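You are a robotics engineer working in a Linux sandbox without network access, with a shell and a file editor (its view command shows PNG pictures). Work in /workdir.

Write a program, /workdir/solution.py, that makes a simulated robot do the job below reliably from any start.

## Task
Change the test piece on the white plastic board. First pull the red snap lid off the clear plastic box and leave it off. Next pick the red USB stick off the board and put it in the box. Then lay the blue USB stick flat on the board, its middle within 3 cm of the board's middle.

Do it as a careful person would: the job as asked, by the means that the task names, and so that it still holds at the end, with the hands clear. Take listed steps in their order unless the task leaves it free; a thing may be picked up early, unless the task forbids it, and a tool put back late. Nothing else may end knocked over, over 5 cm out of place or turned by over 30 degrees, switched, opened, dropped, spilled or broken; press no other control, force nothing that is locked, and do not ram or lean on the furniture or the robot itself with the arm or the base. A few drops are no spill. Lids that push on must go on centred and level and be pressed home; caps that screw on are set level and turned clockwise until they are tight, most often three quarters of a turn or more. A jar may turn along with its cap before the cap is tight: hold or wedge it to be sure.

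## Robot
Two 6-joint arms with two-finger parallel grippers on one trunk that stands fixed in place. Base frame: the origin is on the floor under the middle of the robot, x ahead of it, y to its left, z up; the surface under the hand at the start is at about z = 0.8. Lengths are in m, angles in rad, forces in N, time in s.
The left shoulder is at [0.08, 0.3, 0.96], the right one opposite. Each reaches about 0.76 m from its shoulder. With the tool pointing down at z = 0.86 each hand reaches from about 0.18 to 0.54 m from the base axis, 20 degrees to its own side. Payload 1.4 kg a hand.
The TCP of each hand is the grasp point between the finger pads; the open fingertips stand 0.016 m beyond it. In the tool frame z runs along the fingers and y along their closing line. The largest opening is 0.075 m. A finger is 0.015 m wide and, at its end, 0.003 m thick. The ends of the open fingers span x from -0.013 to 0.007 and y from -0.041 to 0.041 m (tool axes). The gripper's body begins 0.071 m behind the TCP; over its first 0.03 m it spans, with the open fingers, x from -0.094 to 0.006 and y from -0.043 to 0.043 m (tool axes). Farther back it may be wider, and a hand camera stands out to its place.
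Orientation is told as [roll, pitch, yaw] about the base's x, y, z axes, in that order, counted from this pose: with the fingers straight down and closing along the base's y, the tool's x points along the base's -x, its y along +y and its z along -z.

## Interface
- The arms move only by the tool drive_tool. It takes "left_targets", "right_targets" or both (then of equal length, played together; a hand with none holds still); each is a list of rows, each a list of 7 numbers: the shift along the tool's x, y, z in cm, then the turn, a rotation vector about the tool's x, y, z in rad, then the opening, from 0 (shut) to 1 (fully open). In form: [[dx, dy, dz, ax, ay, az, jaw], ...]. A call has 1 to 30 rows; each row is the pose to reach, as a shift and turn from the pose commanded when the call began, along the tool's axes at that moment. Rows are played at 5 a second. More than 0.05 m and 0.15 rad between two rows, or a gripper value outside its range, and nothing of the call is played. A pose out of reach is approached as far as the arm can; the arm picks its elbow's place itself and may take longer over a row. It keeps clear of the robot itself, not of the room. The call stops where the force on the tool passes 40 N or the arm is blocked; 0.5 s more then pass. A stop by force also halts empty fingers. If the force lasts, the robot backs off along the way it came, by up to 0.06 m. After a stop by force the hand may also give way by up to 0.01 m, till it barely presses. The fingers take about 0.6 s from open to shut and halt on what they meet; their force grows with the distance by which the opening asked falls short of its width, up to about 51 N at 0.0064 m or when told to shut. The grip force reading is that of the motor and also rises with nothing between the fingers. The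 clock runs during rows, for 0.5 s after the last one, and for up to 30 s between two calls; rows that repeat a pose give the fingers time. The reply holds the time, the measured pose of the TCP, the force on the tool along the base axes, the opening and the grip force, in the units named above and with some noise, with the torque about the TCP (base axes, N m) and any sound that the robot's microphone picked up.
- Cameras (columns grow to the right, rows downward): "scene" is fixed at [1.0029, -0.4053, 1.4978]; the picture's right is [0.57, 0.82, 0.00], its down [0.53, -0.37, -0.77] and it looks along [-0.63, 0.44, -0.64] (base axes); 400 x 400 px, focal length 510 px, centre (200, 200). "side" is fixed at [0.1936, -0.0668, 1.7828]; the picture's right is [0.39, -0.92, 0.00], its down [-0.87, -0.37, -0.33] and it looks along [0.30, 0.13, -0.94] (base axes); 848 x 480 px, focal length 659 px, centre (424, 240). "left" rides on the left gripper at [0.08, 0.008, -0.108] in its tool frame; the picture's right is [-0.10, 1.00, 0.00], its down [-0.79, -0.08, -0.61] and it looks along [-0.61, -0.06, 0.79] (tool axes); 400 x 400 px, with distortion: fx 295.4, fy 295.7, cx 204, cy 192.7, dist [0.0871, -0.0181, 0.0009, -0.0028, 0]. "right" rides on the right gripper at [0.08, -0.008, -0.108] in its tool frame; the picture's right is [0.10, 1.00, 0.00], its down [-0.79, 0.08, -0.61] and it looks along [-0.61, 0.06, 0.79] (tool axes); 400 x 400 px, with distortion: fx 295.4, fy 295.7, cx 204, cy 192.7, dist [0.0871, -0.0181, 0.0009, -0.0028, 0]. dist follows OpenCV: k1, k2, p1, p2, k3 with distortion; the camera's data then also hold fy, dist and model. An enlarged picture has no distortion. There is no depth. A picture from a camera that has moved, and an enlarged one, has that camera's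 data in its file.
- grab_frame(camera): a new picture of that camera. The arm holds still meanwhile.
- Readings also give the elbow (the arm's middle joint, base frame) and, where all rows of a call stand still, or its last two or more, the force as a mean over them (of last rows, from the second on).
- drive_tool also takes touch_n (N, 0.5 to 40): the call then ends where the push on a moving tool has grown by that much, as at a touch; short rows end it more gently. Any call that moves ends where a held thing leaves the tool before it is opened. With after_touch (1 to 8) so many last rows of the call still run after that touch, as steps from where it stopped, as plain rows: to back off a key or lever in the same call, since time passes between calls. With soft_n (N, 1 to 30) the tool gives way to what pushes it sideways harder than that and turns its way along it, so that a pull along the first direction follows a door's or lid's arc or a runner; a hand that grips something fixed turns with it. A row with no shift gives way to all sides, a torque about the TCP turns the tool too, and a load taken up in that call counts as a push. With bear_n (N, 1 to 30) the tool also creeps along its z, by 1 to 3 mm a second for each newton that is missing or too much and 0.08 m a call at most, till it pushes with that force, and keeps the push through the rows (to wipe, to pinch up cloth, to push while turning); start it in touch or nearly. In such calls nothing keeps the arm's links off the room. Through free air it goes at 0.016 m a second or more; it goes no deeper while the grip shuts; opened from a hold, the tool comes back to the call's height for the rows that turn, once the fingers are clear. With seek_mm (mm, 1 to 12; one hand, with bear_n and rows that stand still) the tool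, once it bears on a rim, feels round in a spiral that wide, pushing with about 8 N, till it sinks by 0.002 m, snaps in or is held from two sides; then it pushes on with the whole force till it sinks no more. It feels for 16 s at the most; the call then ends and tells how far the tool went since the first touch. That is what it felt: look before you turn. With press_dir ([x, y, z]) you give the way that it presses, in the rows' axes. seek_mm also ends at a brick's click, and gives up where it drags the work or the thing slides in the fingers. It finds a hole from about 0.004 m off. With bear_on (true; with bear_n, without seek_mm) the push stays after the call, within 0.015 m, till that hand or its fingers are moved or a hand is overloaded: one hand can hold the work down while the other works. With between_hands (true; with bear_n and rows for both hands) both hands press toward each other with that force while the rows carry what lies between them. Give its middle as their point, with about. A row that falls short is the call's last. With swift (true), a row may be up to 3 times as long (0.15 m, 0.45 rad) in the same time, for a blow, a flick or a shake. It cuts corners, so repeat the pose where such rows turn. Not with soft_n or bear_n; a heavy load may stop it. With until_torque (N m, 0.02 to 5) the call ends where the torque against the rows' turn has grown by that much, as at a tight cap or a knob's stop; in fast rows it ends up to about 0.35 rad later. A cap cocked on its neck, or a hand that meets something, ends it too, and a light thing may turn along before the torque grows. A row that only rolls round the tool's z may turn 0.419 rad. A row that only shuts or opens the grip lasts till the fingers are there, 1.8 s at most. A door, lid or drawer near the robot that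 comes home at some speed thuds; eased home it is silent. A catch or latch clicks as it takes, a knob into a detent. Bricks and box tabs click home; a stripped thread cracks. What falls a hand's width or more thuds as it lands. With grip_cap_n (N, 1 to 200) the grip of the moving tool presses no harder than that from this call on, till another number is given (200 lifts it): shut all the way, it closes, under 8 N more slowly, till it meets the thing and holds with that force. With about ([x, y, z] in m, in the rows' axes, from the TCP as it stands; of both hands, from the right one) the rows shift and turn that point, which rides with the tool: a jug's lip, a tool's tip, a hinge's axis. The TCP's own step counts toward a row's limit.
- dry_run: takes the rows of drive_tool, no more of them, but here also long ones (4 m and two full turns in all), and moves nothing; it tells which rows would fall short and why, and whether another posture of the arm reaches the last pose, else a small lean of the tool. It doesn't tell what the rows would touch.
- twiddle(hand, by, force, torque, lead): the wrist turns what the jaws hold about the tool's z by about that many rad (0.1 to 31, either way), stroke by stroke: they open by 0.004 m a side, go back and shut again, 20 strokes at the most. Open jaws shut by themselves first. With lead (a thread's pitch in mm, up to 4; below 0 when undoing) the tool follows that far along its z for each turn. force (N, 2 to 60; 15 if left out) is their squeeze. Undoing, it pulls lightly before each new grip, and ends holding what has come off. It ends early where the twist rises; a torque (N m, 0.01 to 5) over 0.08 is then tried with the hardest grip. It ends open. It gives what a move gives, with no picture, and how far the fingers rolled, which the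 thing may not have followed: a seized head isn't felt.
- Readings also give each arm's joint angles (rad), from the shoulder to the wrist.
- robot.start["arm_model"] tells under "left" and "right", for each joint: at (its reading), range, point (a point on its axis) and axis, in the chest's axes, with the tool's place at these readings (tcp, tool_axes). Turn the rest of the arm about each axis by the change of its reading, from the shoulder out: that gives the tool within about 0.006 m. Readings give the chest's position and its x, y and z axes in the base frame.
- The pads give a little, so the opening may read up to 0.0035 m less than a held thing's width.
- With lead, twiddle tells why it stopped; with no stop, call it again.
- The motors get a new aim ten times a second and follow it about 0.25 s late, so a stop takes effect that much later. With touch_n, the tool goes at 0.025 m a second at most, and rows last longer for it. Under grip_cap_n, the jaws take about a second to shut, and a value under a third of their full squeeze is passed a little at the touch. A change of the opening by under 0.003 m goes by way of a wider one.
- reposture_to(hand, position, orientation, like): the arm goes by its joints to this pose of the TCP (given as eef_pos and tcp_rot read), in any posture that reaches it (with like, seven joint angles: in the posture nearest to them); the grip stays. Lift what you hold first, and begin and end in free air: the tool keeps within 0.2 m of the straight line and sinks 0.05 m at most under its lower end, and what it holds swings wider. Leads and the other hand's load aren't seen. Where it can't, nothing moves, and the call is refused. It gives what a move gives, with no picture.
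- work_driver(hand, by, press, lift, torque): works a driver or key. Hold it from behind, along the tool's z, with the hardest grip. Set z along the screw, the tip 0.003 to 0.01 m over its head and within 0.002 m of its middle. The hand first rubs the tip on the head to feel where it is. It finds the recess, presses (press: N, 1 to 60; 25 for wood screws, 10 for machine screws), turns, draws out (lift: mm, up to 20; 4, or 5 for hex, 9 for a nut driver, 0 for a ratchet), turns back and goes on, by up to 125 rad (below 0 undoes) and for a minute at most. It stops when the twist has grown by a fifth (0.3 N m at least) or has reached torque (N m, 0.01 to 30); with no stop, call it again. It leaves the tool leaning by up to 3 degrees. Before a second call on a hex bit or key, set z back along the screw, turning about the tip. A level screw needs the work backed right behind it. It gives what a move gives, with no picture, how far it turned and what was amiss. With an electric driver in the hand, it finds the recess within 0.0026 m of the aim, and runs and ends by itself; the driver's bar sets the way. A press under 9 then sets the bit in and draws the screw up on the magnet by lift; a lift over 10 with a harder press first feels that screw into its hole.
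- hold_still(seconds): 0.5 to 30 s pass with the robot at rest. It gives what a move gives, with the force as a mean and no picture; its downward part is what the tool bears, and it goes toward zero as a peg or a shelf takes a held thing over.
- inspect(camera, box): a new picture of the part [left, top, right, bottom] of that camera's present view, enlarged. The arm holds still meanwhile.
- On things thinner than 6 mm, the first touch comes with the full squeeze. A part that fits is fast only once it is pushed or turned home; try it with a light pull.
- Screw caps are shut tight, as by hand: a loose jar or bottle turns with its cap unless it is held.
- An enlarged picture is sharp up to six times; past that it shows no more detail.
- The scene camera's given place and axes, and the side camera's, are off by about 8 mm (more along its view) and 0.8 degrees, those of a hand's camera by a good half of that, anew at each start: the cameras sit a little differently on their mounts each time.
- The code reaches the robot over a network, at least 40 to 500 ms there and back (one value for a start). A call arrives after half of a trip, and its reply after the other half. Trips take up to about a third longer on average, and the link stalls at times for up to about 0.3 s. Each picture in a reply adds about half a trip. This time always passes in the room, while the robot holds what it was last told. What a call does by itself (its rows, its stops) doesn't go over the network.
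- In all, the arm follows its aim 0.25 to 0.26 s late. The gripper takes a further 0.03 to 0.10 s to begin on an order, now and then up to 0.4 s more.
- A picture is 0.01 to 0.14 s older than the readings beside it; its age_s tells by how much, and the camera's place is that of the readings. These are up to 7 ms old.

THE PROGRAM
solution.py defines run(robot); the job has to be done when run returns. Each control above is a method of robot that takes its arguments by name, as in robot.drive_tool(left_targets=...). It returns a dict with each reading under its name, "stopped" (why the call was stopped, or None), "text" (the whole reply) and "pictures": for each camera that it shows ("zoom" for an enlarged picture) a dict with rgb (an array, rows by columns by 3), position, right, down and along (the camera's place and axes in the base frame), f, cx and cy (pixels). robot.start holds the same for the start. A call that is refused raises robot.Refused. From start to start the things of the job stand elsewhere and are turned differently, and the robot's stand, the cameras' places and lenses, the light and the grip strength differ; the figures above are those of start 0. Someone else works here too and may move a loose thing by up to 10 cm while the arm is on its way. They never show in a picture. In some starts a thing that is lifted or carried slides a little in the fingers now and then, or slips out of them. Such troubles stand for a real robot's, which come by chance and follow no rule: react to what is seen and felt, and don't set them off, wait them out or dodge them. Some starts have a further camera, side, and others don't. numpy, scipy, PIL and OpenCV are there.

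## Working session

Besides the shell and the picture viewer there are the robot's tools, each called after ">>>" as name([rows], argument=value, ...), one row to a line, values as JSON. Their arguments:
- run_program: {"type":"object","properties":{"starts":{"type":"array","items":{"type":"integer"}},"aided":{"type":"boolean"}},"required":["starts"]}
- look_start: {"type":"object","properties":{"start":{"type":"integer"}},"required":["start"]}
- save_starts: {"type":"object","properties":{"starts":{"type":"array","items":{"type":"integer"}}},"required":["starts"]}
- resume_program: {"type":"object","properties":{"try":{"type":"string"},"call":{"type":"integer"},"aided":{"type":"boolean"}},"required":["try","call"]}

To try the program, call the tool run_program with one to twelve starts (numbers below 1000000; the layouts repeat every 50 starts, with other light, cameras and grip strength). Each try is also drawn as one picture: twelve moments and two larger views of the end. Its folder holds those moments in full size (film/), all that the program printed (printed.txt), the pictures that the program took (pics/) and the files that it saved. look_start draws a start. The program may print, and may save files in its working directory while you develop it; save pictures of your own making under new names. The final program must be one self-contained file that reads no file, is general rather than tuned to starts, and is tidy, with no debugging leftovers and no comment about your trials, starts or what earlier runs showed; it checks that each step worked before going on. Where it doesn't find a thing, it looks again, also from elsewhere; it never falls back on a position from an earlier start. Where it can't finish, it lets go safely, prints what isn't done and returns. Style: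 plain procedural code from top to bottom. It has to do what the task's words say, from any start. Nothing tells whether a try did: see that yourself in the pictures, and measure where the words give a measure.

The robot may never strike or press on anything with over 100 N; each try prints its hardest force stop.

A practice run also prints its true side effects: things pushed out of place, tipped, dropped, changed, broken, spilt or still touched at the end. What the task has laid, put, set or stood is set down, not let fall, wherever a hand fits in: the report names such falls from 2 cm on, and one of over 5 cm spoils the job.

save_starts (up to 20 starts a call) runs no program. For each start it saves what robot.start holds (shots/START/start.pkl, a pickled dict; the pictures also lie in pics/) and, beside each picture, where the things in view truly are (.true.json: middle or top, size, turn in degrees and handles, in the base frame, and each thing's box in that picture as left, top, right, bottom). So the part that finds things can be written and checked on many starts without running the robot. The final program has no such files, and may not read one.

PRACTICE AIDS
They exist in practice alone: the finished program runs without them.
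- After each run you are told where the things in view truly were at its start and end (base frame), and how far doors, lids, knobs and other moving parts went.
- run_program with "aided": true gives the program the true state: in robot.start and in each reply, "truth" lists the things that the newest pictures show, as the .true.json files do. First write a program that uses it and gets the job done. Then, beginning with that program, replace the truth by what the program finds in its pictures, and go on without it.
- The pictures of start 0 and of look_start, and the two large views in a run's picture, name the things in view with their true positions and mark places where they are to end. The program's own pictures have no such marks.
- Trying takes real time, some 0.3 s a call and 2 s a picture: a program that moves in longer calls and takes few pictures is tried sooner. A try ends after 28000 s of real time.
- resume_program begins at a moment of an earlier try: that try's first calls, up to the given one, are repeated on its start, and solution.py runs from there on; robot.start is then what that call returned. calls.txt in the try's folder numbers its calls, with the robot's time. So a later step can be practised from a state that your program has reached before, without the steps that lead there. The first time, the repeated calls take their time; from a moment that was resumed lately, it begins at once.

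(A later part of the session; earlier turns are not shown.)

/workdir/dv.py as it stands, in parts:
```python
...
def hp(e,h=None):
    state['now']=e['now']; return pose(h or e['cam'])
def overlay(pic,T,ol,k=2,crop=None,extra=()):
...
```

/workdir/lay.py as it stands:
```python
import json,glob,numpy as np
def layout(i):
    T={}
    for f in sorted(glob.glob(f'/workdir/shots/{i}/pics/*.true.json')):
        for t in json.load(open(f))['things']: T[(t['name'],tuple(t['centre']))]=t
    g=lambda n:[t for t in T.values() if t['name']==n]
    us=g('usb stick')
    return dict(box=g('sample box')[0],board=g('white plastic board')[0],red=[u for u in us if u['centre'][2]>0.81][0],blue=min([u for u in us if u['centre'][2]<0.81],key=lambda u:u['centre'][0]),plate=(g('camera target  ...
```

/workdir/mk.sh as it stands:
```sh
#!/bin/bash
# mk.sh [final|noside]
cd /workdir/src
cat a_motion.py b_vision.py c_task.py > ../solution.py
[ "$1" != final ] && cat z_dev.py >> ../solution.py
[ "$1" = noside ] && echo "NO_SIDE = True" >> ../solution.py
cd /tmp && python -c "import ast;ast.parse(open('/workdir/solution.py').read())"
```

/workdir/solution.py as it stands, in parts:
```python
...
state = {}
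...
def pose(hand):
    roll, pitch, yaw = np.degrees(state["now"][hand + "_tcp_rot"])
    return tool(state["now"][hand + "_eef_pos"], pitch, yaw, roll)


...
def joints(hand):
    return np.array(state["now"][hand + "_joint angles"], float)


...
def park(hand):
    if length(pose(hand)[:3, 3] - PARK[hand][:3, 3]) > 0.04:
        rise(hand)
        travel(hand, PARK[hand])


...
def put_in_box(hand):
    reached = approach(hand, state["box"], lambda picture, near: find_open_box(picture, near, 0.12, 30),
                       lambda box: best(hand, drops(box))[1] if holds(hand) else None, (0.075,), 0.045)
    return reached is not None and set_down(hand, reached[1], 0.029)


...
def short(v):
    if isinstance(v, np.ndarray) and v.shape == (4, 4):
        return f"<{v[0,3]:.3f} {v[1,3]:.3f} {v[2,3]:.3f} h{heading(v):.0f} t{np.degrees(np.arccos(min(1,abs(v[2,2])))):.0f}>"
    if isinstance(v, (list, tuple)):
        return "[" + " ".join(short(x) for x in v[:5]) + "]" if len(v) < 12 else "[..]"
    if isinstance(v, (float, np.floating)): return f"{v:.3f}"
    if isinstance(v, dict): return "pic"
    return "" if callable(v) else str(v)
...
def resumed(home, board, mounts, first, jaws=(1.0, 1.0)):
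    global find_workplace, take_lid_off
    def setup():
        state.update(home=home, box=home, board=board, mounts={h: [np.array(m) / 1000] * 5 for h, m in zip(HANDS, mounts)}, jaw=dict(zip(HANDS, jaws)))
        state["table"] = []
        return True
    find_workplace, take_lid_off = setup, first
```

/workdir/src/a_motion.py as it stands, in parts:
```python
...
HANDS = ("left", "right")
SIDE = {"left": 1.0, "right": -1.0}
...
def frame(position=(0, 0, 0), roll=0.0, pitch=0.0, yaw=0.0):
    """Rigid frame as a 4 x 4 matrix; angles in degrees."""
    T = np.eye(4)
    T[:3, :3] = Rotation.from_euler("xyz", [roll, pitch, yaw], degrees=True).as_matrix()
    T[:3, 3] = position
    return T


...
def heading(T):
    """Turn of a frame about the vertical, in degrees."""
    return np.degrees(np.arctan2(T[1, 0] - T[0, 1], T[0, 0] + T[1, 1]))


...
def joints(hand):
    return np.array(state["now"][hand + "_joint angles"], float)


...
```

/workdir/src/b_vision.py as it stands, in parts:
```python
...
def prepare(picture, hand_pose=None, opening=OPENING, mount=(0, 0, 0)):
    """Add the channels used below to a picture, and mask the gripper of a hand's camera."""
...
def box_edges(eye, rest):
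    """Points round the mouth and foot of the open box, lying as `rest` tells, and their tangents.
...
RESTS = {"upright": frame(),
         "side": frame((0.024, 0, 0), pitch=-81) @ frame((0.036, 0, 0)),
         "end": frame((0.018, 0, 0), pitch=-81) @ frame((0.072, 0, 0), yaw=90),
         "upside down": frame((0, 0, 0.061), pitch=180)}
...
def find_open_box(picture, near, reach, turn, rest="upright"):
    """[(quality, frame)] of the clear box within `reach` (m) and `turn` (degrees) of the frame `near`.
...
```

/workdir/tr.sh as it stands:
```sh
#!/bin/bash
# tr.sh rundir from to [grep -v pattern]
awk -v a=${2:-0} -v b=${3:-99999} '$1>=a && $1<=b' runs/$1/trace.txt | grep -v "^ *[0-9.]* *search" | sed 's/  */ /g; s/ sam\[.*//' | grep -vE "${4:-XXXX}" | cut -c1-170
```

```bash
cd /workdir && awk '$1>=170 && $1<=350' runs/033_start200/trace.txt | grep -v "^ *[0-9.]* *search" | sed 's/  */ /g' | cut -c1-220 | grep -v "sticks\|gap" ; echo; ./tr.sh 033_start211 180 600 "sticks|gap|find_|lower"
```

```text
 175.1 set_down = True
 175.1 stand_box = True
 180.2 pic 16 side call 108 sam[0.547,-0.163,0.83]-90t0 usb[0.494,0.176,0.817]-175t0 usb[0.443,-0.061,0.804]-90t0 lid[0.432,-0.473,0.813]-107t3
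 180.2 pic 17 scene call 109 sam[0.547,-0.163,0.83]-90t0 usb[0.494,0.176,0.817]-175t0 usb[0.443,-0.061,0.804]-90t0 lid[0.432,-0.473,0.813]-107t3
 180.2 find_open_box pic <0.543 -0.165 0.800 h-1 t0> 0.130 30 = [[0.897 <0.549 -0.160 0.800 h2 t0>]]
 180.2 find_open_box pic <0.543 -0.165 0.800 h-1 t0> 0.130 30 = [[1.064 <0.539 -0.179 0.800 h-1 t0>]]
 180.2 put_box_back = True
 180.2 take_lid_off = True
 180.2 >put_red_in_box
 180.2 pic 18 side call 110 sam[0.547,-0.163,0.83]-90t0 usb[0.494,0.176,0.817]-175t0 usb[0.443,-0.061,0.804]-90t0 lid[0.432,-0.473,0.813]-107t3
 180.2 pic 19 scene call 111 sam[0.547,-0.163,0.83]-90t0 usb[0.494,0.176,0.817]-175t0 usb[0.443,-0.061,0.804]-90t0 lid[0.432,-0.473,0.813]-107t3
 180.2 find_open_box pic <0.543 -0.165 0.800 h-1 t0> 0.130 30 = [[0.932 <0.549 -0.160 0.800 h1 t0>]]
 180.2 find_open_box pic <0.543 -0.165 0.800 h-1 t0> 0.130 30 = [[1.077 <0.539 -0.179 0.800 h-1 t0>]]
 180.2 >carry red <0.486 0.170 0.813 h-85 t0> [..] [pic pic]
 180.2 >pick left red <0.486 0.170 0.813 h-85 t0>
 189.2 >approach left <0.486 0.170 0.813 h-85 t0> [0.070 0.025]
 193.9 pic 20 left call 114 <0.393 0.162 0.977 h5 t21> sam[0.547,-0.163,0.83]-90t0 usb[0.494,0.176,0.817]-175t0 usb[0.443,-0.061,0.804]-90t0 lid[0.432,-0.473,0.813]-107t3
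 199.4 pic 21 left call 117 <0.483 0.172 0.902 h7 t22> sam[0.547,-0.163,0.83]-90t0 usb[0.494,0.176,0.817]-175t0 usb[0.443,-0.061,0.804]-90t0 lid[0.432,-0.473,0.813]-107t3
 204.5 pic 22 left call 120 <0.488 0.174 0.853 h4 t22> sam[0.547,-0.163,0.83]-90t0 usb[0.494,0.176,0.817]-175t0 usb[0.443,-0.061,0.804]-90t0 lid[0.432,-0.473,0.813]-107t3
 209.0 approach = [<0.489 0.175 0.811 h-84 t0> <0.489 0.175 0.828 h6 t22>]
 217.1 lower left <0.489 0.175 0.828 h6 t22> 0.008 0.030 = 0.001
 222.5 pick = <0.489 0.175 0.811 h-84 t0>
 222.5 relay_spot [pic pic] = <0.360 0.000 0.800 h0 t0>
 225.6 >set_down left <0.360 0.000 0.817 h0 t22> 0.029
 239.8 lower left <0.360 0.000 0.817 h0 t22> 0.008 0.030 = 0.001
 247.8 set_down = True
 247.8 carry = False
 253.8 pic 23 side call 153 sam[0.547,-0.163,0.83]-90t0 usb[0.365,0.0,0.804]178t0 usb[0.443,-0.061,0.804]-90t0 lid[0.432,-0.473,0.813]-107t3
 253.8 pic 24 scene call 154 sam[0.547,-0.163,0.83]-90t0 usb[0.365,0.0,0.804]178t0 usb[0.443,-0.061,0.804]-90t0 lid[0.432,-0.473,0.813]-107t3
 253.8 find_open_box pic <0.539 -0.179 0.800 h-1 t0> 0.130 30 = [[0.905 <0.549 -0.160 0.800 h1 t0>]]
 253.8 find_open_box pic <0.539 -0.179 0.800 h-1 t0> 0.130 30 = [[1.080 <0.539 -0.179 0.800 h-1 t0>]]
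 253.8 >carry red <0.370 0.003 0.800 h-93 t0> [..] [pic pic]
 253.8 >pick right red <0.370 0.003 0.800 h-93 t0>
 258.9 >approach right <0.370 0.003 0.800 h-93 t0> [0.070 0.025]
 265.0 pic 25 right call 157 <0.277 0.006 0.968 h-4 t22> sam[0.547,-0.163,0.83]-90t0 usb[0.365,0.0,0.804]178t0 usb[0.443,-0.061,0.804]-90t0
 270.9 pic 26 right call 160 <0.365 -0.037 0.881 h-6 t22> sam[0.547,-0.163,0.83]-90t0 usb[0.365,0.0,0.804]178t0 usb[0.443,-0.061,0.804]-90t0
 275.5 pic 27 right call 163 <0.364 -0.023 0.829 h-4 t22> sam[0.547,-0.163,0.83]-90t0 usb[0.365,0.0,0.804]178t0 usb[0.443,-0.061,0.804]-90t0
 279.2 approach = [<0.368 -0.018 0.789 h-93 t1> <0.368 -0.018 0.806 h-5 t21>]
 286.5 lower right <0.368 -0.018 0.806 h-5 t21> 0.008 0.030 = 0.005
 292.3 pick = <0.368 -0.018 0.789 h-93 t1>
 292.3 >put_in_box right
 292.3 >approach right <0.539 -0.179 0.800 h-1 t0> [0.075] 0.045
 297.0 pic 28 right call 177 <0.519 -0.276 0.970 h59 t25> sam[0.547,-0.163,0.83]-90t0 usb[0.52,-0.271,0.965]-90t15 usb[0.443,-0.061,0.804]-90t0 lid[0.432,-0.473,0.813]-107t3
 297.0 find_open_box pic <0.539 -0.179 0.800 h-1 t0> 0.120 30 = [[0.906 <0.532 -0.162 0.790 h-1 t5>]]
 302.9 pic 29 right call 181 <0.522 -0.202 0.885 h99 t19> sam[0.547,-0.163,0.83]-90t0 usb[0.521,-0.196,0.876]-103t5 usb[0.443,-0.061,0.804]-90t0 lid[0.432,-0.473,0.813]-107t3
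 302.9 find_open_box pic <0.532 -0.162 0.790 h-1 t5> 0.120 30 = [[0.822 <0.541 -0.161 0.792 h-0 t4>]]
 308.1 approach = [<0.541 -0.161 0.792 h-0 t4> <0.543 -0.161 0.812 h101 t21>]
 308.1 >set_down right <0.543 -0.161 0.812 h101 t21> 0.029
 320.1 lower right <0.543 -0.161 0.812 h101 t21> 0.008 0.030 = 0.005
 328.5 set_down = True
 328.5 put_in_box = True
 328.5 carry = True
 333.7 pic 30 side call 200 sam[0.532,-0.164,0.83]-94t0 usb[0.533,-0.152,0.808]-103t0 usb[0.443,-0.061,0.804]-90t0 lid[0.432,-0.473,0.813]-107t3
 333.7 pic 31 scene call 201 sam[0.532,-0.164,0.83]-94t0 usb[0.533,-0.152,0.808]-103t0 usb[0.443,-0.061,0.804]-90t0 lid[0.432,-0.473,0.813]-107t3
 333.7 find_open_box pic <0.539 -0.179 0.800 h-1 t0> 0.130 30 = [[0.875 <0.534 -0.161 0.800 h-2 t0>]]
 333.7 find_open_box pic <0.539 -0.179 0.800 h-1 t0> 0.130 30 = [[1.089 <0.523 -0.181 0.800 h-5 t0>]]
 333.7 find_open_box pic <0.523 -0.181 0.800 h-5 t0> 0.130 30 = [[0.925 <0.534 -0.161 0.800 h-2 t0>]]
 333.7 find_open_box pic <0.523 -0.181 0.800 h-5 t0> 0.130 30 = [[1.090 <0.523 -0.181 0.800 h-5 t0>]]
 333.7 put_red_in_box = True
 333.7 >lay_blue_on_board
 333.7 pic 32 side call 202 sam[0.532,-0.164,0.83]-94t0 usb[0.533,-0.152,0.808]-103t0 usb[0.443,-0.061,0.804]-90t0 lid[0.432,-0.473,0.813]-107t3
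 333.7 pic 33 scene call 203 sam[0.532,-0.164,0.83]-94t0 usb[0.533,-0.152,0.808]-103t0 usb[0.443,-0.061,0.804]-90t0 lid[0.432,-0.473,0.813]-107t3
 333.7 find_board pic <0.569 0.212 0.813 h5 t0> = [[1.205 <0.569 0.212 0.813 h5 t0>]]
 333.7 find_board pic <0.569 0.212 0.813 h5 t0> = [[1.096 <0.561 0.203 0.813 h4 t0>]]
 333.7 >carry blue <0.451 -0.064 0.800 h-0 t0> [..] [pic pic]
 333.7 >pick left blue <0.451 -0.064 0.800 h-0 t0>
 346.2 >approach left <0.451 -0.064 0.800 h-0 t0> [0.070 0.025]

 187.2 >approach left <0.566 0.258 0.813 h69 t0> [0.070 0.025]
 191.3 pic 18 left call 101 <0.474 0.294 0.979 h-22 t21>
 198.8 pic 19 left call 105 <0.588 0.255 0.900 h-21 t21>
 202.7 pic 20 left call 107 <0.584 0.253 0.861 h-20 t22>
 206.4 approach = [<0.581 0.251 0.819 h71 t1> <0.581 0.251 0.836 h-20 t23>]
 223.8 pick = <0.581 0.251 0.819 h71 t1>
 223.8 relay_spot [pic pic] = <0.340 0.000 0.800 h0 t0>
 228.2 >set_down left <0.340 0.000 0.817 h0 t22> 0.029
 249.8 set_down = True
 249.8 carry = False
 255.9 pic 21 side call 137
 255.9 pic 22 scene call 138
 255.9 >carry red <0.330 0.021 0.800 h92 t0> [..] [pic pic]
 255.9 >pick right red <0.330 0.021 0.800 h92 t0>
 261.2 >approach right <0.330 0.021 0.800 h92 t0> [0.070 0.025]
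 267.4 pic 23 right call 141 <0.239 0.018 0.964 h-0 t22>
 273.2 pic 24 right call 144 <0.340 0.026 0.891 h3 t22>
 278.1 pic 25 right call 147 <0.339 0.022 0.845 h4 t22>
 278.1 approach = [<0.340 0.023 0.802 h92 t0> <0.340 0.023 0.819 h4 t22>]
 294.9 pick = <0.340 0.023 0.802 h92 t0>
 294.9 >put_in_box right
 294.9 >approach right <0.494 -0.127 0.800 h0 t0> [0.075] 0.045
 299.6 pic 26 right call 159 <0.492 -0.219 0.974 h87 t22>
 306.0 pic 27 right call 163 <0.510 -0.156 0.899 h87 t28>
 310.8 approach = [<0.509 -0.107 0.797 h-0 t3> <0.508 -0.107 0.817 h78 t23>]
 310.8 >set_down right <0.508 -0.107 0.817 h78 t23> 0.029
 332.9 set_down = True
 332.9 put_in_box = True
 332.9 carry = True
 338.6 pic 28 side call 181
 338.6 pic 29 scene call 182
 338.6 put_red_in_box = True
 338.6 >lay_blue_on_board
 338.6 pic 30 side call 183
 338.6 pic 31 scene call 184
 338.6 >carry blue <0.397 -0.097 0.800 h-0 t0> [..] [pic pic]
 338.6 >pick left blue <0.397 -0.097 0.800 h-0 t0>
 351.5 >approach left <0.397 -0.097 0.800 h-0 t0> [0.070 0.025]
 358.0 pic 32 left call 187 <0.397 -0.003 0.973 h-85 t22>
 365.4 pic 33 left call 191 <0.407 -0.131 0.894 h-89 t34>
 370.5 pic 34 left call 194 <0.400 -0.126 0.849 h-89 t34>
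 373.2 approach = [<0.397 -0.124 0.811 h0 t1> <0.397 -0.124 0.828 h-90 t35>]
 391.6 pick = <0.397 -0.124 0.811 h0 t1>
 391.6 >lay left <0.479 0.245 0.813 h-19 t0>
 396.2 >set_down left <0.479 0.245 0.830 h-90 t22> 0.029
 419.8 set_down = True
 419.8 lay = True
 419.8 carry = True
 424.3 pic 35 side call 227
 424.3 pic 36 scene call 228
 424.3 >carry blue <0.472 0.260 0.813 h-1 t0> [..] [pic pic]
 424.3 >pick left blue <0.472 0.260 0.813 h-1 t0>
 440.1 >approach left <0.472 0.260 0.813 h-1 t0> [0.070 0.025]
 444.9 pic 37 left call 231 <0.443 0.169 0.982 h44 t23>
 455.4 pic 38 left call 234 <0.474 0.348 0.980 h-60 t23>
 465.6 pic 39 left call 237 <0.462 0.168 0.976 h47 t24>
 476.1 pic 40 left call 240 <0.475 0.347 0.982 h-57 t23>
 476.1 carry = False
 482.6 pic 41 side call 242
 482.6 pic 42 scene call 243
 482.6 >carry blue <0.472 0.260 0.813 h-1 t0> [..] [pic pic]
 482.6 >pick left blue <0.472 0.260 0.813 h-1 t0>
 497.5 >approach left <0.472 0.260 0.813 h-1 t0> [0.070 0.025]
 502.0 pic 43 left call 246 <0.453 0.358 0.981 h-58 t22>
 509.7 pic 44 left call 250 <0.489 0.260 0.898 h-91 t21>
 516.3 pic 45 left call 254 <0.481 0.253 0.849 h-92 t21>
 520.6 approach = [<0.480 0.253 0.813 h-0 t0> <0.480 0.253 0.830 h-89 t22>]
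 536.9 pick = <0.480 0.253 0.813 h-0 t0>
 536.9 >lay left <0.494 0.239 0.813 h0 t0>
 538.0 >set_down left <0.494 0.239 0.830 h-90 t22> 0.029
 557.9 set_down = True
 557.9 lay = True
 557.9 carry = True
 562.4 pic 46 side call 283
 562.4 pic 47 scene call 284
 562.4 lay_blue_on_board = True
 562.4 >let_go
```

```bash
cd /workdir && cat runs/032_start200/pics/219_right.json; echo; cat dl.py | head -30; cat > t_200.py <<'E'
from dv import *
import json,sys
def load(run,name):
    j=json.load(open(f'runs/{run}/pics/{name}.json'))
    p={k:(np.array(v) if isinstance(v,list) else v) for k,v in j.items()}
    p['rgb']=cv2.imread(f'runs/{run}/pics/{name}.png')[:,:,::-1].copy()
    return p
def hand_from_cam(p,hand):
    s=SIDE[hand]
    Rc=np.array([[-0.10*s,1.0,0],[-0.79,-0.08*s,-0.61],[-0.61,-0.06*s,0.79]]).T
    u,_,vt=np.linalg.svd(Rc); Rc=u@vt
    Rw=np.array([p['right'],p['down'],p['along']]).T
    T=np.eye(4); T[:3,:3]=Rw@Rc.T; T[:3,3]=p['position']-T[:3,:3]@np.array([0.08,0.008*s,-0.108]); return T
if __name__=='__main__':
    near=frame((0.539,-0.179,0.8)); ims=[]
    for n in ('215_right','219_right'):
        p=load('032_start200',n); H=hand_from_cam(p,'right'); pic=prepare(p,H,0.0184,np.array([-.002,.003,.006]))
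        r=find_open_box(pic,near,0.12,30); print(H[:3,3],heading(H),[(q,T[:3,3],heading(T)) for q,T in r]); near=r[0][1]
        def ol(eye):
            P,t=box_edges(eye,RESTS['upright']); return P[t.any(1)],t[t.any(1)]
        ims.append(overlay(pic,near,ol))
    cv2.imwrite('v/a.png',np.hstack(ims))
E
python t_200.py
```

```text
{"position": [0.5165, -0.3028, 0.9594], "right": [-0.9937, 0.1063, 0.0348], "down": [0.0872, 0.5411, 0.8364], "along": [0.0701, 0.8342, -0.547], "f": 295.4, "cx": 204.0, "cy": 192.7, "fy": 295.7, "dist": [0.0871, -0.0181, 0.0009, -0.0028, 0], "model": "radial", "age_s": 0.028}
import sys,pickle,re,glob,types; sys.path.insert(0,'/workdir/src')
import numpy as np,cv2
np.set_printoptions(precision=4,suppress=True,linewidth=170)
def entries(pat,dirs='runs/01[5-9]*'):
    for d in sorted(sum([glob.glob(x) for x in dirs.split()],[])):
        try: L=pickle.load(open(d+'/log.pkl','rb'))
        except FileNotFoundError: continue
        for e in L:
            if re.search(pat,e['tag']+':'+e['cam']): e['run']=d[5:].replace('_start','/'); yield e
def tile(ims,cols,out):
    ims=list(ims)
    while len(ims)%cols: ims.append(ims[0]*0)
    cv2.imwrite(out,np.vstack([np.hstack(ims[i:i+cols]) for i in range(0,len(ims),cols)]))
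def label(im,t):
    im=np.ascontiguousarray(im); cv2.putText(im,t,(4,im.shape[0]-6),0,0.45,(0,255,0),1,cv2.LINE_AA); return im
[ 0.5236 -0.262   0.9691] 61.72406326103644 [(0.8593940492029544, array([ 0.5333, -0.1518,  0.7902]), np.float64(0.5162204990880545))]
[ 0.5257 -0.1918  0.8838] 101.66122435756644 [(0.9449349738764421, array([ 0.5441, -0.1515,  0.7896]), np.float64(1.3244127939873056))]
```

View /workdir/v/a.png

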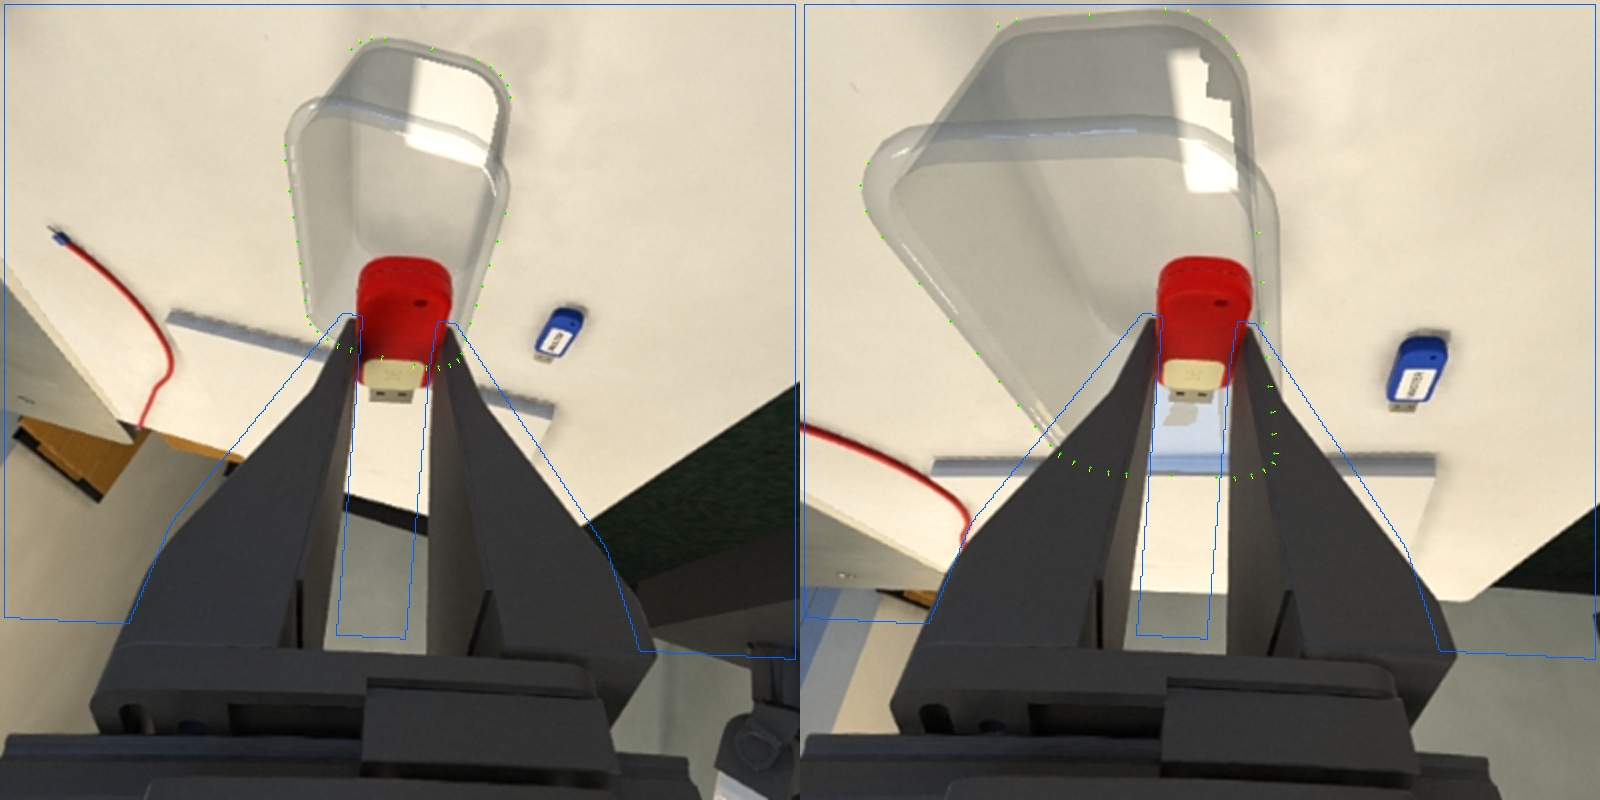

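```bash
cd /workdir && sed -n 183,206p runs/032_start200/calls.txt | tr '\n' ';'; python - <<'E'
import cv2,numpy as np,glob
d='runs/032_start200/'
ims=[cv2.imread(d+'pics/'+n+'.png') for n in ('189_side','239_side')]
cv2.imwrite('v/b.png',np.hstack([cv2.resize(i[60:400,300:700],None,fx=2,fy=2) for i in ims]))
E
```

```text
183 304.9 s grab_frame;184 308.8 s drive_tool;185 309.8 s drive_tool;186 310.1 s grab_frame;187 312.9 s drive_tool;188 313.8 s drive_tool;189 314.9 s drive_tool;190 317.0 s drive_tool;191 318.0 s drive_tool;192 319.2 s drive_tool;193 321.6 s drive_tool;194 322.6 s drive_tool;195 323.6 s drive_tool;196 324.6 s drive_tool;197 325.8 s drive_tool;198 326.8 s drive_tool;199 327.9 s drive_tool;200 329.3 s drive_tool;201 330.5 s drive_tool;202 333.3 s drive_tool;203 336.1 s drive_tool;204 341.7 s drive_tool;205 342.0 s grab_frame;206 342.5 s grab_frame;
```

```bash
cd /workdir && ./mk.sh && cat >> solution.py <<'E'
_c2 = call
def call(name, **a):
    r = _c2(name, **a)
    if name == "drive_tool":
        t = state["robot"].grab_frame(camera="side")["truth"]
        b = [x for x in t if x["name"] == "sample box"][0]
        print([f.name for f in traceback.extract_stack() if f.name in ("set_down", "rise", "lower", "settle", "set_jaw", "travel", "approach", "park")], short(pose("right")), np.round(joints("right"), 2), b["centre"], b["yaw"], b.get("tilt"), state["now"]["right_contact_force"])
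    return r
def first():
    state["box"] = frame((0.539, -0.179, 0.8))
    put_in_box("right"); park("right")
    return False
resumed(frame((0.55, -0.152, 0.8)), frame((0.561, 0.212, 0.813)), [(6, -2, -9), (-2, 3, 6)], first, (1.0, 0.0))
E
```

```text
(no output)
```

>>> resume_program(try="032_start200", call=181, aided=true)

```text
start 200: the program ran to its end; ended at 354 s after 48 calls; force stops 0; side effects: tub tipped; tub was pushed out of place; picture: runs/034_start200/film.png
truly, at the start (base frame, m): sample box middle [0.55, -0.152, 0.83], turned -90.0 degrees; usb stick middle [0.494, 0.176, 0.817], turned -175.0 degrees; usb stick middle [0.443, -0.061, 0.804], turned -90.0 degrees; white plastic board middle [0.561, 0.212, 0.806], turned -175.0 degrees; camera target plate middle [0.414, 0.337, 0.813], turned -176.0 degrees; lid middle [0.55, -0.152, 0.859], turned -90.0 degrees; usb stick middle [0.74, -0.332, 0.804], turned -94.0 degrees; dowel pin middle [0.764, -0.261, 0.829], turned -90.0 degrees; usb stick middle [0.745, -0.437, 0.804], turned -87.0 degrees; dowel pin middle [0.764, -0.209, 0.829], turned -90.0 degrees; pin stand middle [0.79, -0.235, 0.809], turned -90.0 degrees; usb stick middle [0.795, -0.337, 0.804], turned -85.0 degrees; red test lead middle [0.795, 0.194, 0.803]; dowel pin middle [0.816, -0.261, 0.829], turned -90.0 degrees; usb stick middle [0.8, -0.432, 0.804], turned -96.0 degrees; dowel pin middle [0.816, -0.209, 0.829], turned -90.0 degrees
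truly, at the end (base frame, m): sample box middle [0.61, -0.14, 0.841], turned -94.0 degrees; usb stick middle [0.543, -0.142, 0.804], turned -100.0 degrees; usb stick middle [0.443, -0.061, 0.804], turned -90.0 degrees; white plastic board middle [0.561, 0.212, 0.806], turned -175.0 degrees; lid middle [0.431, -0.472, 0.813], turned -107.0 degrees; camera target plate middle [0.414, 0.337, 0.813], turned -176.0 degrees
0 [9.2, 0.9, 0.1]
['approach', 'settle'] <0.541 -0.152 0.879 h111 t19> [ 0.26  1.16  0.    0.41  1.5   1.24 -1.07] [0.548, -0.152, 0.83] -88.0 0 [10.2, 1.6, 0.2]
['set_down', 'settle'] <0.562 -0.143 0.887 h67 t24> [ 0.26  0.98  0.    0.74  1.19  1.22 -1.08] [0.54, -0.149, 0.846] -88.0 62 [-11.0, -2.9, 7.8]
['set_down', 'settle'] <0.541 -0.147 0.859 h98 t22> [ 0.26  1.02  0.    0.77  1.23  1.21 -1.08] [0.562, -0.142, 0.846] -88.0 61 [-12.2, -4.0, 13.0]
['set_down', 'settle'] <0.548 -0.147 0.840 h100 t21> [ 0.26  1.1   0.    0.7   1.24  1.23 -1.08] [0.581, -0.138, 0.846] -88.0 63 [-2.4, -1.8, 13.7]
['set_down', 'lower'] <0.555 -0.146 0.835 h88 t21> [ 0.26  1.07  0.    0.78  1.15  1.23 -1.08] [0.589, -0.136, 0.845] -90.0 66 [-5.1, -1.4, 15.2]
['set_down', 'lower'] <0.554 -0.146 0.833 h83 t22> [ 0.26  1.03  0.    0.85  1.1   1.23 -1.09] [0.588, -0.136, 0.845] -90.0 67 [-5.3, -2.0, 15.6]
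['set_down', 'lower'] <0.553 -0.147 0.832 h81 t22> [ 0.26  1.01  0.    0.9   1.06  1.23 -1.09] [0.588, -0.136, 0.845] -90.0 68 [-0.5, -0.5, 17.1]
['set_down', 'lower'] <0.544 -0.153 0.813 h89 t20> [ 0.26  1.02  0.    0.95  1.04  1.25 -1.09] [0.61, -0.14, 0.841] -94.0 81 [12.7, 3.1, 1.6]
['set_down', 'lower'] <0.544 -0.152 0.812 h90 t20> [ 0.26  1.02  0.    0.95  1.04  1.25 -1.09] [0.61, -0.14, 0.841] -94.0 81 [6.2, 1.9, 4.9]
['set_down', 'lower'] <0.544 -0.152 0.812 h89 t20> [ 0.26  1.02  0.    0.96  1.03  1.25 -1.09] [0.61, -0.14, 0.841] -94.0 81 [6.2, 1.5, 5.3]
['set_down', 'lower'] <0.544 -0.151 0.812 h89 t20> [ 0.26  1.02  0.    0.95  1.04  1.25 -1.08] [0.61, -0.14, 0.841] -94.0 81 [2.7, 0.8, 3.4]
['set_down', 'set_jaw'] <0.549 -0.152 0.812 h82 t20> [ 0.26  1.02  0.    0.95  1.02  1.25 -1.09] [0.61, -0.14, 0.841] -94.0 81 [4.0, 0.2, 2.4]
['set_down'] <0.541 -0.155 0.828 h96 t19> [ 0.26  1.02  0.    0.88  1.13  1.25 -1.09] [0.61, -0.14, 0.841] -94.0 81 [-1.6, -0.3, -2.6]
['set_down', 'rise'] <0.536 -0.155 0.885 h110 t18> [ 0.26  1.09  0.    0.52  1.47  1.25 -1.09] [0.61, -0.14, 0.841] -94.0 81 [12.8, 2.5, -0.6]
['set_down', 'rise'] <0.535 -0.155 0.951 h70 t21> [ 0.26  0.9   0.    0.62  1.42  1.25 -1.09] [0.61, -0.14, 0.841] -94.0 81 [-2.0, -0.8, -2.1]
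['park', 'travel'] <0.277 -0.549 0.985 h12 t7> [-0.8   0.27  0.    1.48  1.32  1.48 -0.81] [0.61, -0.14, 0.841] -94.0 81 [3.0, -3.6, 1.1]
Not done: take the lid off the box; put the red stick in the box; lay the blue stick on the board
time 353.3 calls 23 pics 2 {'left': array([ 6., -2., -9.]), 'right': array([-2.,  3.,  6.])}
```

```bash
cd /workdir && cut -c1-200 runs/034_start200/printed.txt | head -12; cut -c1-150 runs/034_start200/trace.txt | head; python - <<'E'
import pickle
s=pickle.load(open('/workdir/shots/0/start.pkl','rb'))
import numpy as np
for k,v in s['arm_model']['right'].items(): print(k,np.round(v,3).tolist())
E
```

```text
['approach', 'travel'] <0.522 -0.274 0.969 h60 t25> [-0.    0.68  0.    0.95  1.4   1.15 -1.57] [0.548, -0.152, 0.83] -88.0 0 [-4.1, 1.0, 0.5]
['approach', 'settle'] <0.525 -0.191 0.888 h105 t22> [ 0.18  0.9   0.    0.88  1.3   1.19 -1.16] [0.548, -0.152, 0.83] -88.0 0 [-8.6, -1.6, -1.7]
['approach', 'settle'] <0.526 -0.190 0.886 h102 t21> [ 0.19  0.89  0.    0.9   1.27  1.2  -1.16] [0.548, -0.152, 0.83] -88.0 0 [3.6, -0.6, 1.0]
['approach', 'settle'] <0.540 -0.152 0.879 h112 t19> [ 0.26  1.17  0.    0.4   1.51  1.24 -1.08] [0.548, -0.152, 0.83] -88.0 0 [5.4, 1.2, 1.0]
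['approach', 'settle'] <0.549 -0.149 0.890 h93 t20> [ 0.26  1.12  0.    0.44  1.45  1.24 -1.07] [0.548, -0.152, 0.83] -88.0 0 [9.2, 0.9, 0.1]
['approach', 'settle'] <0.541 -0.152 0.879 h111 t19> [ 0.26  1.16  0.    0.41  1.5   1.24 -1.07] [0.548, -0.152, 0.83] -88.0 0 [10.2, 1.6, 0.2]
['set_down', 'settle'] <0.562 -0.143 0.887 h67 t24> [ 0.26  0.98  0.    0.74  1.19  1.22 -1.08] [0.54, -0.149, 0.846] -88.0 62 [-11.0, -2.9, 7.8]
['set_down', 'settle'] <0.541 -0.147 0.859 h98 t22> [ 0.26  1.02  0.    0.77  1.23  1.21 -1.08] [0.562, -0.142, 0.846] -88.0 61 [-12.2, -4.0, 13.0]
['set_down', 'settle'] <0.548 -0.147 0.840 h100 t21> [ 0.26  1.1   0.    0.7   1.24  1.23 -1.08] [0.581, -0.138, 0.846] -88.0 63 [-2.4, -1.8, 13.7]
['set_down', 'lower'] <0.555 -0.146 0.835 h88 t21> [ 0.26  1.07  0.    0.78  1.15  1.23 -1.08] [0.589, -0.136, 0.845] -90.0 66 [-5.1, -1.4, 15.2]
['set_down', 'lower'] <0.554 -0.146 0.833 h83 t22> [ 0.26  1.03  0.    0.85  1.1   1.23 -1.09] [0.588, -0.136, 0.845] -90.0 67 [-5.3, -2.0, 15.6]
['set_down', 'lower'] <0.553 -0.147 0.832 h81 t22> [ 0.26  1.01  0.    0.9   1.06  1.23 -1.09] [0.588, -0.136, 0.845] -90.0 68 [-0.5, -0.5, 17.1]
 299.8 >put_in_box right
 299.8  >approach right <0.539 -0.179 0.800 h0 t0>   [0.075] 0.045
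 306.6   gap left 0.0295 call 1 <0.272 0.550 0.987 h-16 t5> ['travel', 'follow']
 306.6   gap right 0.0184 call 1 <0.522 -0.274 0.969 h60 t25> ['travel', 'follow']
 306.6   pic 0 right call 2 <0.522 -0.274 0.969 h60 t25> sam[0.548,-0.152,0.83]-88t0 usb[0.523,-0.269,0.963]-89t16 usb[0.443,-0.061,0.804]-90t0 lid[0.
 306.6   find_open_box pic <0.539 -0.179 0.800 h0 t0> 0.120 30 = [[0.798 <0.533 -0.149 0.791 h1 t5>]]
 312.7   pic 1 right call 5 <0.526 -0.190 0.886 h102 t21> sam[0.548,-0.152,0.83]-88t0 usb[0.524,-0.183,0.876]-101t4 usb[0.443,-0.061,0.804]-90t0 lid[0
 312.7   find_open_box pic <0.533 -0.149 0.791 h1 t5> 0.120 30 = [[0.932 <0.543 -0.151 0.791 h0 t5>]]
 319.1  approach = [<0.543 -0.151 0.791 h0 t5> <0.545 -0.151 0.811 h102 t20>]
 319.1  >set_down right <0.545 -0.151 0.811 h102 t20> 0.029
at [0.005, 0.473, 0.0, 1.609, 1.057, 1.577, -0.003]
range [[-2.583, 3.019], [-1.536, 2.059], [0.0, 0.0], [0.035, 3.054], [-1.536, 1.536], [0.035, 3.107], [-2.059, 2.059]]
point [[0.06, -0.3, -0.041], [0.08, -0.3, 0.0], [0.08, -0.3, 0.0], [0.2, -0.299, 0.235], [0.443, -0.298, 0.168], [0.483, -0.298, 0.094], [0.444, -0.298, 0.058]]
axis [[0.0, 0.0, 1.0], [-0.004, 1.0, 0.0], [0.0, 0.0, 0.0], [-0.004, 1.0, 0.0], [-0.004, 1.0, 0.0], [-1.0, -0.004, -0.003], [0.003, -0.006, -1.0]]Traceback (most recent call last):
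  File "<stdin>", line 4, in <module>
    return _wrapfunc(a, 'round', decimals=decimals, out=out)
    return _wrapit(obj, method, *args, **kwds)
    result = getattr(arr, method)(*args, **kwds)
numpy._core._exceptions._UFuncOutputCastingError: Cannot cast ufunc 'multiply' output from dtype('float64') to dtype('bool') with casting rule 'same_kind'
```

View /workdir/runs/034_start200/film.png

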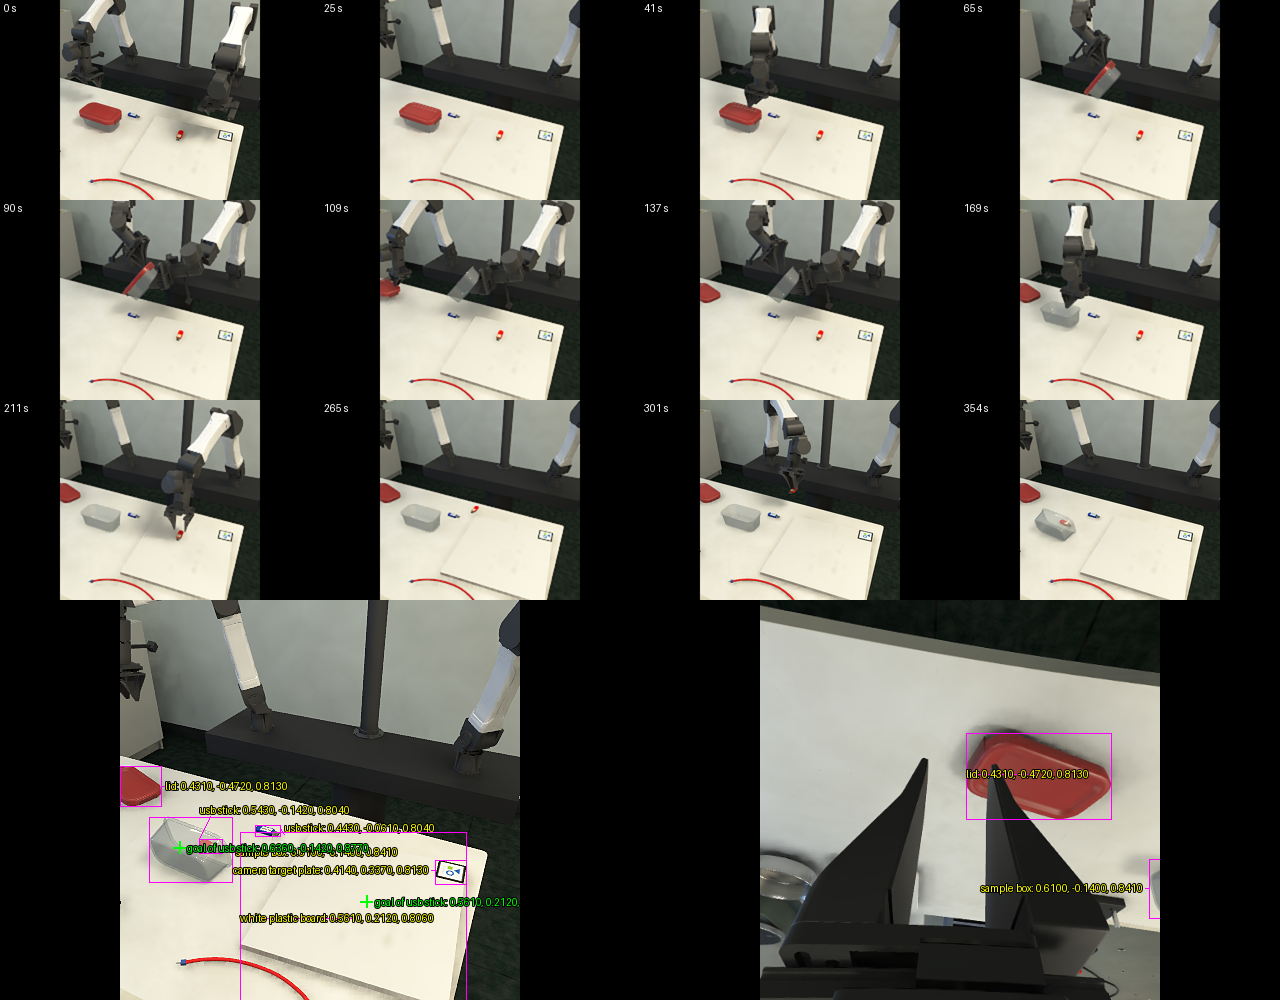

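```bash
cd /workdir && cat > t_box.py <<'E'
from dv import *
import sys
for d in sorted(sum([glob.glob(p) for p in sys.argv[1:]],[])):
    try: L=pickle.load(open(d+'/log.pkl','rb'))
    except FileNotFoundError: continue
    for i,e in enumerate(L):
        if 'put_in_box' in e['tag'] and (i+1<len(L) and L[i+1]['cam'] not in HANDS):
            h=e['cam']; j=np.array(e['now'][h+'_joint angles'])
            b=[t for t in e['now'].get('truth',[]) if t['name']=='sample box']
            a=[t for q in L[i+1:i+3] for t in q['now'].get('truth',[]) if t['name']=='sample box']
            if b and a:
                dd=(np.array(a[0]['centre'])-b[0]['centre'])[:2]*1000
                H=hp(e); 
                print(d[5:].replace('_start','/'),h[0],b[0]['centre'][:2],'el %.2f wr %.2f'%(j[3],j[4]),'hd %.0f'%np.degrees(np.arctan2(-H[0,1],H[1,1])),'moved',dd.round().astype(int),a[0]['yaw']-b[0]['yaw'])
E
python t_box.py 'runs/02[5-9]*' 'runs/03[0-3]*' | sort -k6 -n
```

```text
026/135 r [0.561, -0.078] el 0.58 wr 1.35 hd 90 moved [-1  0] 0.0
029/162 r [0.577, -0.178] el 0.60 wr 1.35 hd 78 moved [-6  0] -2.0
028/162 r [0.577, -0.17] el 0.61 wr 1.33 hd 79 moved [-6  0] -3.0
028/196 r [0.577, -0.165] el 0.64 wr 1.33 hd 81 moved [-6 -1] -3.0
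028/185 r [0.542, -0.078] el 0.66 wr 1.32 hd 90 moved [0 0] 1.0
027/139 r [0.549, -0.099] el 0.68 wr 1.30 hd 89 moved [1 0] 0.0
027/146 r [0.561, -0.164] el 0.69 wr 1.35 hd 92 moved [-5 -1] -1.0
026/128 l [0.476, -0.124] el 0.78 wr 0.98 hd -91 moved [3 0] -1.0
028/167 l [0.456, -0.12] el 0.78 wr 0.95 hd -88 moved [-1 -1] 1.0
027/147 r [0.543, -0.227] el 0.82 wr 1.40 hd 92 moved [-1  0] -1.0
026/132 l [0.512, -0.087] el 0.85 wr 0.82 hd -70 moved [-10   2] 3.0
027/142 r [0.532, -0.175] el 0.86 wr 1.34 hd 92 moved [-3  0] -1.0
027/148 l [0.503, -0.124] el 0.86 wr 0.81 hd -67 moved [-2  0] 7.0
028/176 r [0.539, -0.289] el 0.86 wr 1.36 hd 77 moved [6 1] -3.0
029/164 r [0.532, -0.12] el 0.86 wr 1.29 hd 89 moved [-5 -1] -1.0
029/155 r [0.51, -0.109] el 0.88 wr 1.27 hd 92 moved [ 5 -1] 2.0
026/126 r [0.538, -0.285] el 0.89 wr 1.35 hd 76 moved [7 1] -3.0
030/155 r [0.512, -0.104] el 0.91 wr 1.18 hd 79 moved [1 0] 0.0
031/164 r [0.531, -0.124] el 0.91 wr 1.25 hd 89 moved [-3 -1] -1.0
028/158 l [0.535, -0.073] el 0.92 wr 0.73 hd -64 moved [-8  3] 5.0
025/118 r [0.53, -0.267] el 0.94 wr 1.40 hd 91 moved [-1 -1] -1.0
026/130 r [0.537, -0.171] el 0.95 wr 1.26 hd 89 moved [-2 -1] -1.0
033/200 r [0.547, -0.163] el 0.95 wr 1.25 hd 76 moved [-15  -1] -4.0
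027/144 l [0.438, -0.116] el 0.97 wr 0.98 hd -79 moved [0 0] 0.0
028/188 r [0.529, -0.174] el 0.98 wr 1.30 hd 93 moved [-7 -1] -2.0
030/157 r [0.49, -0.17] el 0.98 wr 1.37 hd 100 moved [-6  1] 0.0
027/138 r [0.527, -0.173] el 0.99 wr 1.29 hd 93 moved [-5 -1] -2.0
027/143 r [0.523, -0.123] el 1.00 wr 1.24 hd 88 moved [-6 -1] -1.0
026/133 r [0.513, -0.224] el 1.03 wr 1.29 hd 93 moved [-5 -1] 0.0
026/136 r [0.504, -0.281] el 1.04 wr 1.40 hd 92 moved [-9 -1] -3.0
031/161 r [0.506, -0.119] el 1.08 wr 1.19 hd 91 moved [0 0] 0.0
029/157 r [0.501, -0.168] el 1.09 wr 1.24 hd 92 moved [-2  0] 0.0
033/211 r [0.508, -0.117] el 1.12 wr 1.16 hd 93 moved [-3 -1] 0.0
026/129 r [0.502, -0.124] el 1.19 wr 1.11 hd 88 moved [-1  0] -1.0
027/149 r [0.486, -0.226] el 1.23 wr 1.26 hd 91 moved [-2  0] -1.0
026/131 r [0.487, -0.171] el 1.25 wr 1.18 hd 91 moved [ 4 -1] 2.0
026/127 r [0.509, -0.175] el 1.29 wr 1.08 hd 88 moved [-1  0] 0.0
028/153 r [0.474, -0.167] el 1.32 wr 1.13 hd 88 moved [ 9 -2] 4.0
027/141 r [0.5, -0.231] el 1.33 wr 1.12 hd 86 moved [-5 -1] -2.0
027/145 r [0.495, -0.224] el 1.36 wr 1.13 hd 85 moved [-3 -1] -2.0
026/134 r [0.46, -0.178] el 1.41 wr 1.15 hd 91 moved [-1 -1] -2.0
026/137 r [0.457, -0.198] el 1.43 wr 1.14 hd 89 moved [3 0] -1.0
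027/140 r [0.453, -0.184] el 1.55 wr 1.05 hd 91 moved [-3 -1] -2.0
028/190 r [0.453, -0.188] el 1.55 wr 1.05 hd 92 moved [-7 -1] -2.0
029/160 r [0.426, -0.238] el 1.62 wr 1.13 hd 96 moved [-4 -1] -2.0
030/154 r [0.45, -0.235] el 1.64 wr 1.02 hd 88 moved [-3 -1] -1.0
030/160 r [0.425, -0.223] el 1.64 wr 1.09 hd 96 moved [-4  0] -1.0
031/154 r [0.45, -0.235] el 1.64 wr 1.01 hd 87 moved [-1  0] 0.0
028/156 r [0.442, -0.169] el 1.70 wr 0.83 hd 78 moved [-6 -1] 0.0
```

```bash
cd /workdir && cat > t_el.py <<'E'
from dv import *
import sys,collections
D=collections.defaultdict(list)
for d in sorted(sum([glob.glob(p) for p in sys.argv[1:]],[])):
    try: L=pickle.load(open(d+'/log.pkl','rb'))
    except FileNotFoundError: continue
    for i,e in enumerate(L):
        if e['cam'] in HANDS:
            h=e['cam']; j=np.array(e['now'][h+'_joint angles']); H=hp(e)
            D[e['tag'].split('_',1)[1]+':'+h+(':low' if H[2,3]<0.93 else ':hi')].append((j[3],j[4]))
for k,v in sorted(D.items()):
    v=np.array(v); print(k,len(v),'elbow',np.percentile(v[:,0],[0,5,15,50]).round(2),'wrist',np.percentile(v[:,1],[50,85,95,100]).round(2))
E
python t_el.py 'runs/02[5-9]*' 'runs/03[0-3]*'; cat t_reach.py | head -50
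```

```text
find_workplace/search:left:hi 2 elbow [1.4  1.41 1.41 1.45] wrist [1.45 1.47 1.47 1.48]
find_workplace/search:right:hi 1 elbow [1.51 1.51 1.51 1.51] wrist [1.46 1.46 1.46 1.46]
find_workplace:left:hi 5 elbow [1.4  1.4  1.4  1.49] wrist [1.47 1.48 1.48 1.48]
find_workplace:right:hi 16 elbow [1.5  1.5  1.5  1.67] wrist [1.42 1.47 1.47 1.48]
lay_blue_on_board/search:left:hi 6 elbow [1.08 1.14 1.27 1.4 ] wrist [1.45 1.48 1.48 1.48]
lay_blue_on_board/search:right:hi 5 elbow [1.09 1.14 1.24 1.4 ] wrist [1.46 1.47 1.47 1.48]
lift_closed_box/approach:right:hi 154 elbow [0.29 0.52 0.59 0.87] wrist [1.39 1.46 1.49 1.52]
lift_closed_box/approach:right:low 77 elbow [0.32 0.44 0.6  0.78] wrist [1.26 1.41 1.45 1.5 ]
lift_closed_box/search:left:hi 32 elbow [1.08 1.08 1.09 1.4 ] wrist [1.44 1.48 1.48 1.48]
lift_closed_box/search:right:hi 32 elbow [1.07 1.08 1.09 1.4 ] wrist [1.44 1.48 1.49 1.49]
open_box/lift_closed_box:right:hi 43 elbow [1.45 1.45 1.46 1.46] wrist [1.35 1.36 1.42 1.43]
pick/approach:left:hi 110 elbow [0.76 1.   1.12 1.38] wrist [1.21 1.47 1.5  1.53]
pick/approach:left:low 194 elbow [0.45 0.68 0.94 1.5 ] wrist [0.86 1.09 1.19 1.32]
pick/approach:right:hi 74 elbow [0.72 0.82 1.11 1.46] wrist [1.18 1.37 1.41 1.48]
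pick/approach:right:low 138 elbow [0.43 0.68 0.87 1.51] wrist [0.85 1.02 1.13 1.28]
pinch_fallen/approach:right:hi 11 elbow [0.75 0.76 0.85 1.4 ] wrist [1.26 1.39 1.45 1.45]
pinch_fallen/approach:right:low 7 elbow [0.9  0.91 0.93 1.91] wrist [0.87 1.1  1.21 1.27]
put_box_back/fallen_box:right:hi 3 elbow [1.01 1.01 1.02 1.04] wrist [1.38 1.43 1.45 1.45]
put_in_box/approach:left:hi 6 elbow [0.63 0.68 0.77 0.92] wrist [1.14 1.27 1.32 1.35]
put_in_box/approach:left:low 6 elbow [0.78 0.78 0.78 0.86] wrist [0.88 0.98 0.98 0.98]
put_in_box/approach:right:hi 45 elbow [0.65 0.76 0.81 1.01] wrist [1.42 1.47 1.49 1.5 ]
put_in_box/approach:right:low 45 elbow [0.58 0.62 0.77 1.03] wrist [1.25 1.35 1.39 1.4 ]
search_pair/search:left:hi 5 elbow [1.08 1.13 1.24 1.4 ] wrist [1.45 1.47 1.48 1.48]
search_pair/search:right:hi 4 elbow [1.07 1.11 1.19 1.38] wrist [1.44 1.46 1.46 1.47]
search_stick/search:left:hi 37 elbow [1.06 1.07 1.09 1.39] wrist [1.44 1.48 1.48 1.48]
search_stick/search:right:hi 36 elbow [1.08 1.09 1.09 1.37] wrist [1.44 1.47 1.48 1.48]
see_underside/see_underside:left:hi 391 elbow [1.64 1.66 1.75 1.98] wrist [0.05 0.48 0.88 0.91]
see_underside/see_underside:left:low 15 elbow [1.96 1.97 1.98 2.  ] wrist [-0.35 -0.26 -0.25 -0.24]
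from dv import *
from lay import layout
import types
for i in range(50):
    S=pickle.load(open(f'shots/{i}/start.pkl','rb'))
    state.update(robot=types.SimpleNamespace(start=S),now=dict(S))
    L=layout(i)
    fr=lambda t,z:frame((*t['centre'][:2],z),yaw=t['yaw']+90)
    box=fr(L['box'],TABLE); box=box if abs(heading(box))<=90 else box@frame(yaw=180)
    state['box']=box@frame((0.0,0,0))
    red=fr(L['red'],BOARD_TOP); blue=fr(L['blue'],TABLE); board=frame((*L['board']['centre'][:2],BOARD_TOP))
    def d(h,o):
        s,T=best(h,o)
        return '   --    ' if T is None else f"{s:5.2f}/{np.degrees(np.arccos(-T[2,2])):2.0f} "
    print(f"{i:2d} box{box[:2,3].round(2)} red{red[:2,3].round(2)}{heading(red):4.0f} blue{blue[:2,3].round(2)} brd{board[:2,3].round(2)}",'|red',*[d(h,grasps(red)) for h in HANDS],'|drop',*[d(h,drops(box)) for h in HANDS],'|blue',*[d(h,grasps(blue)) for h in HANDS],'|lay',*[d(h,lays(board)) for h in HANDS])
```

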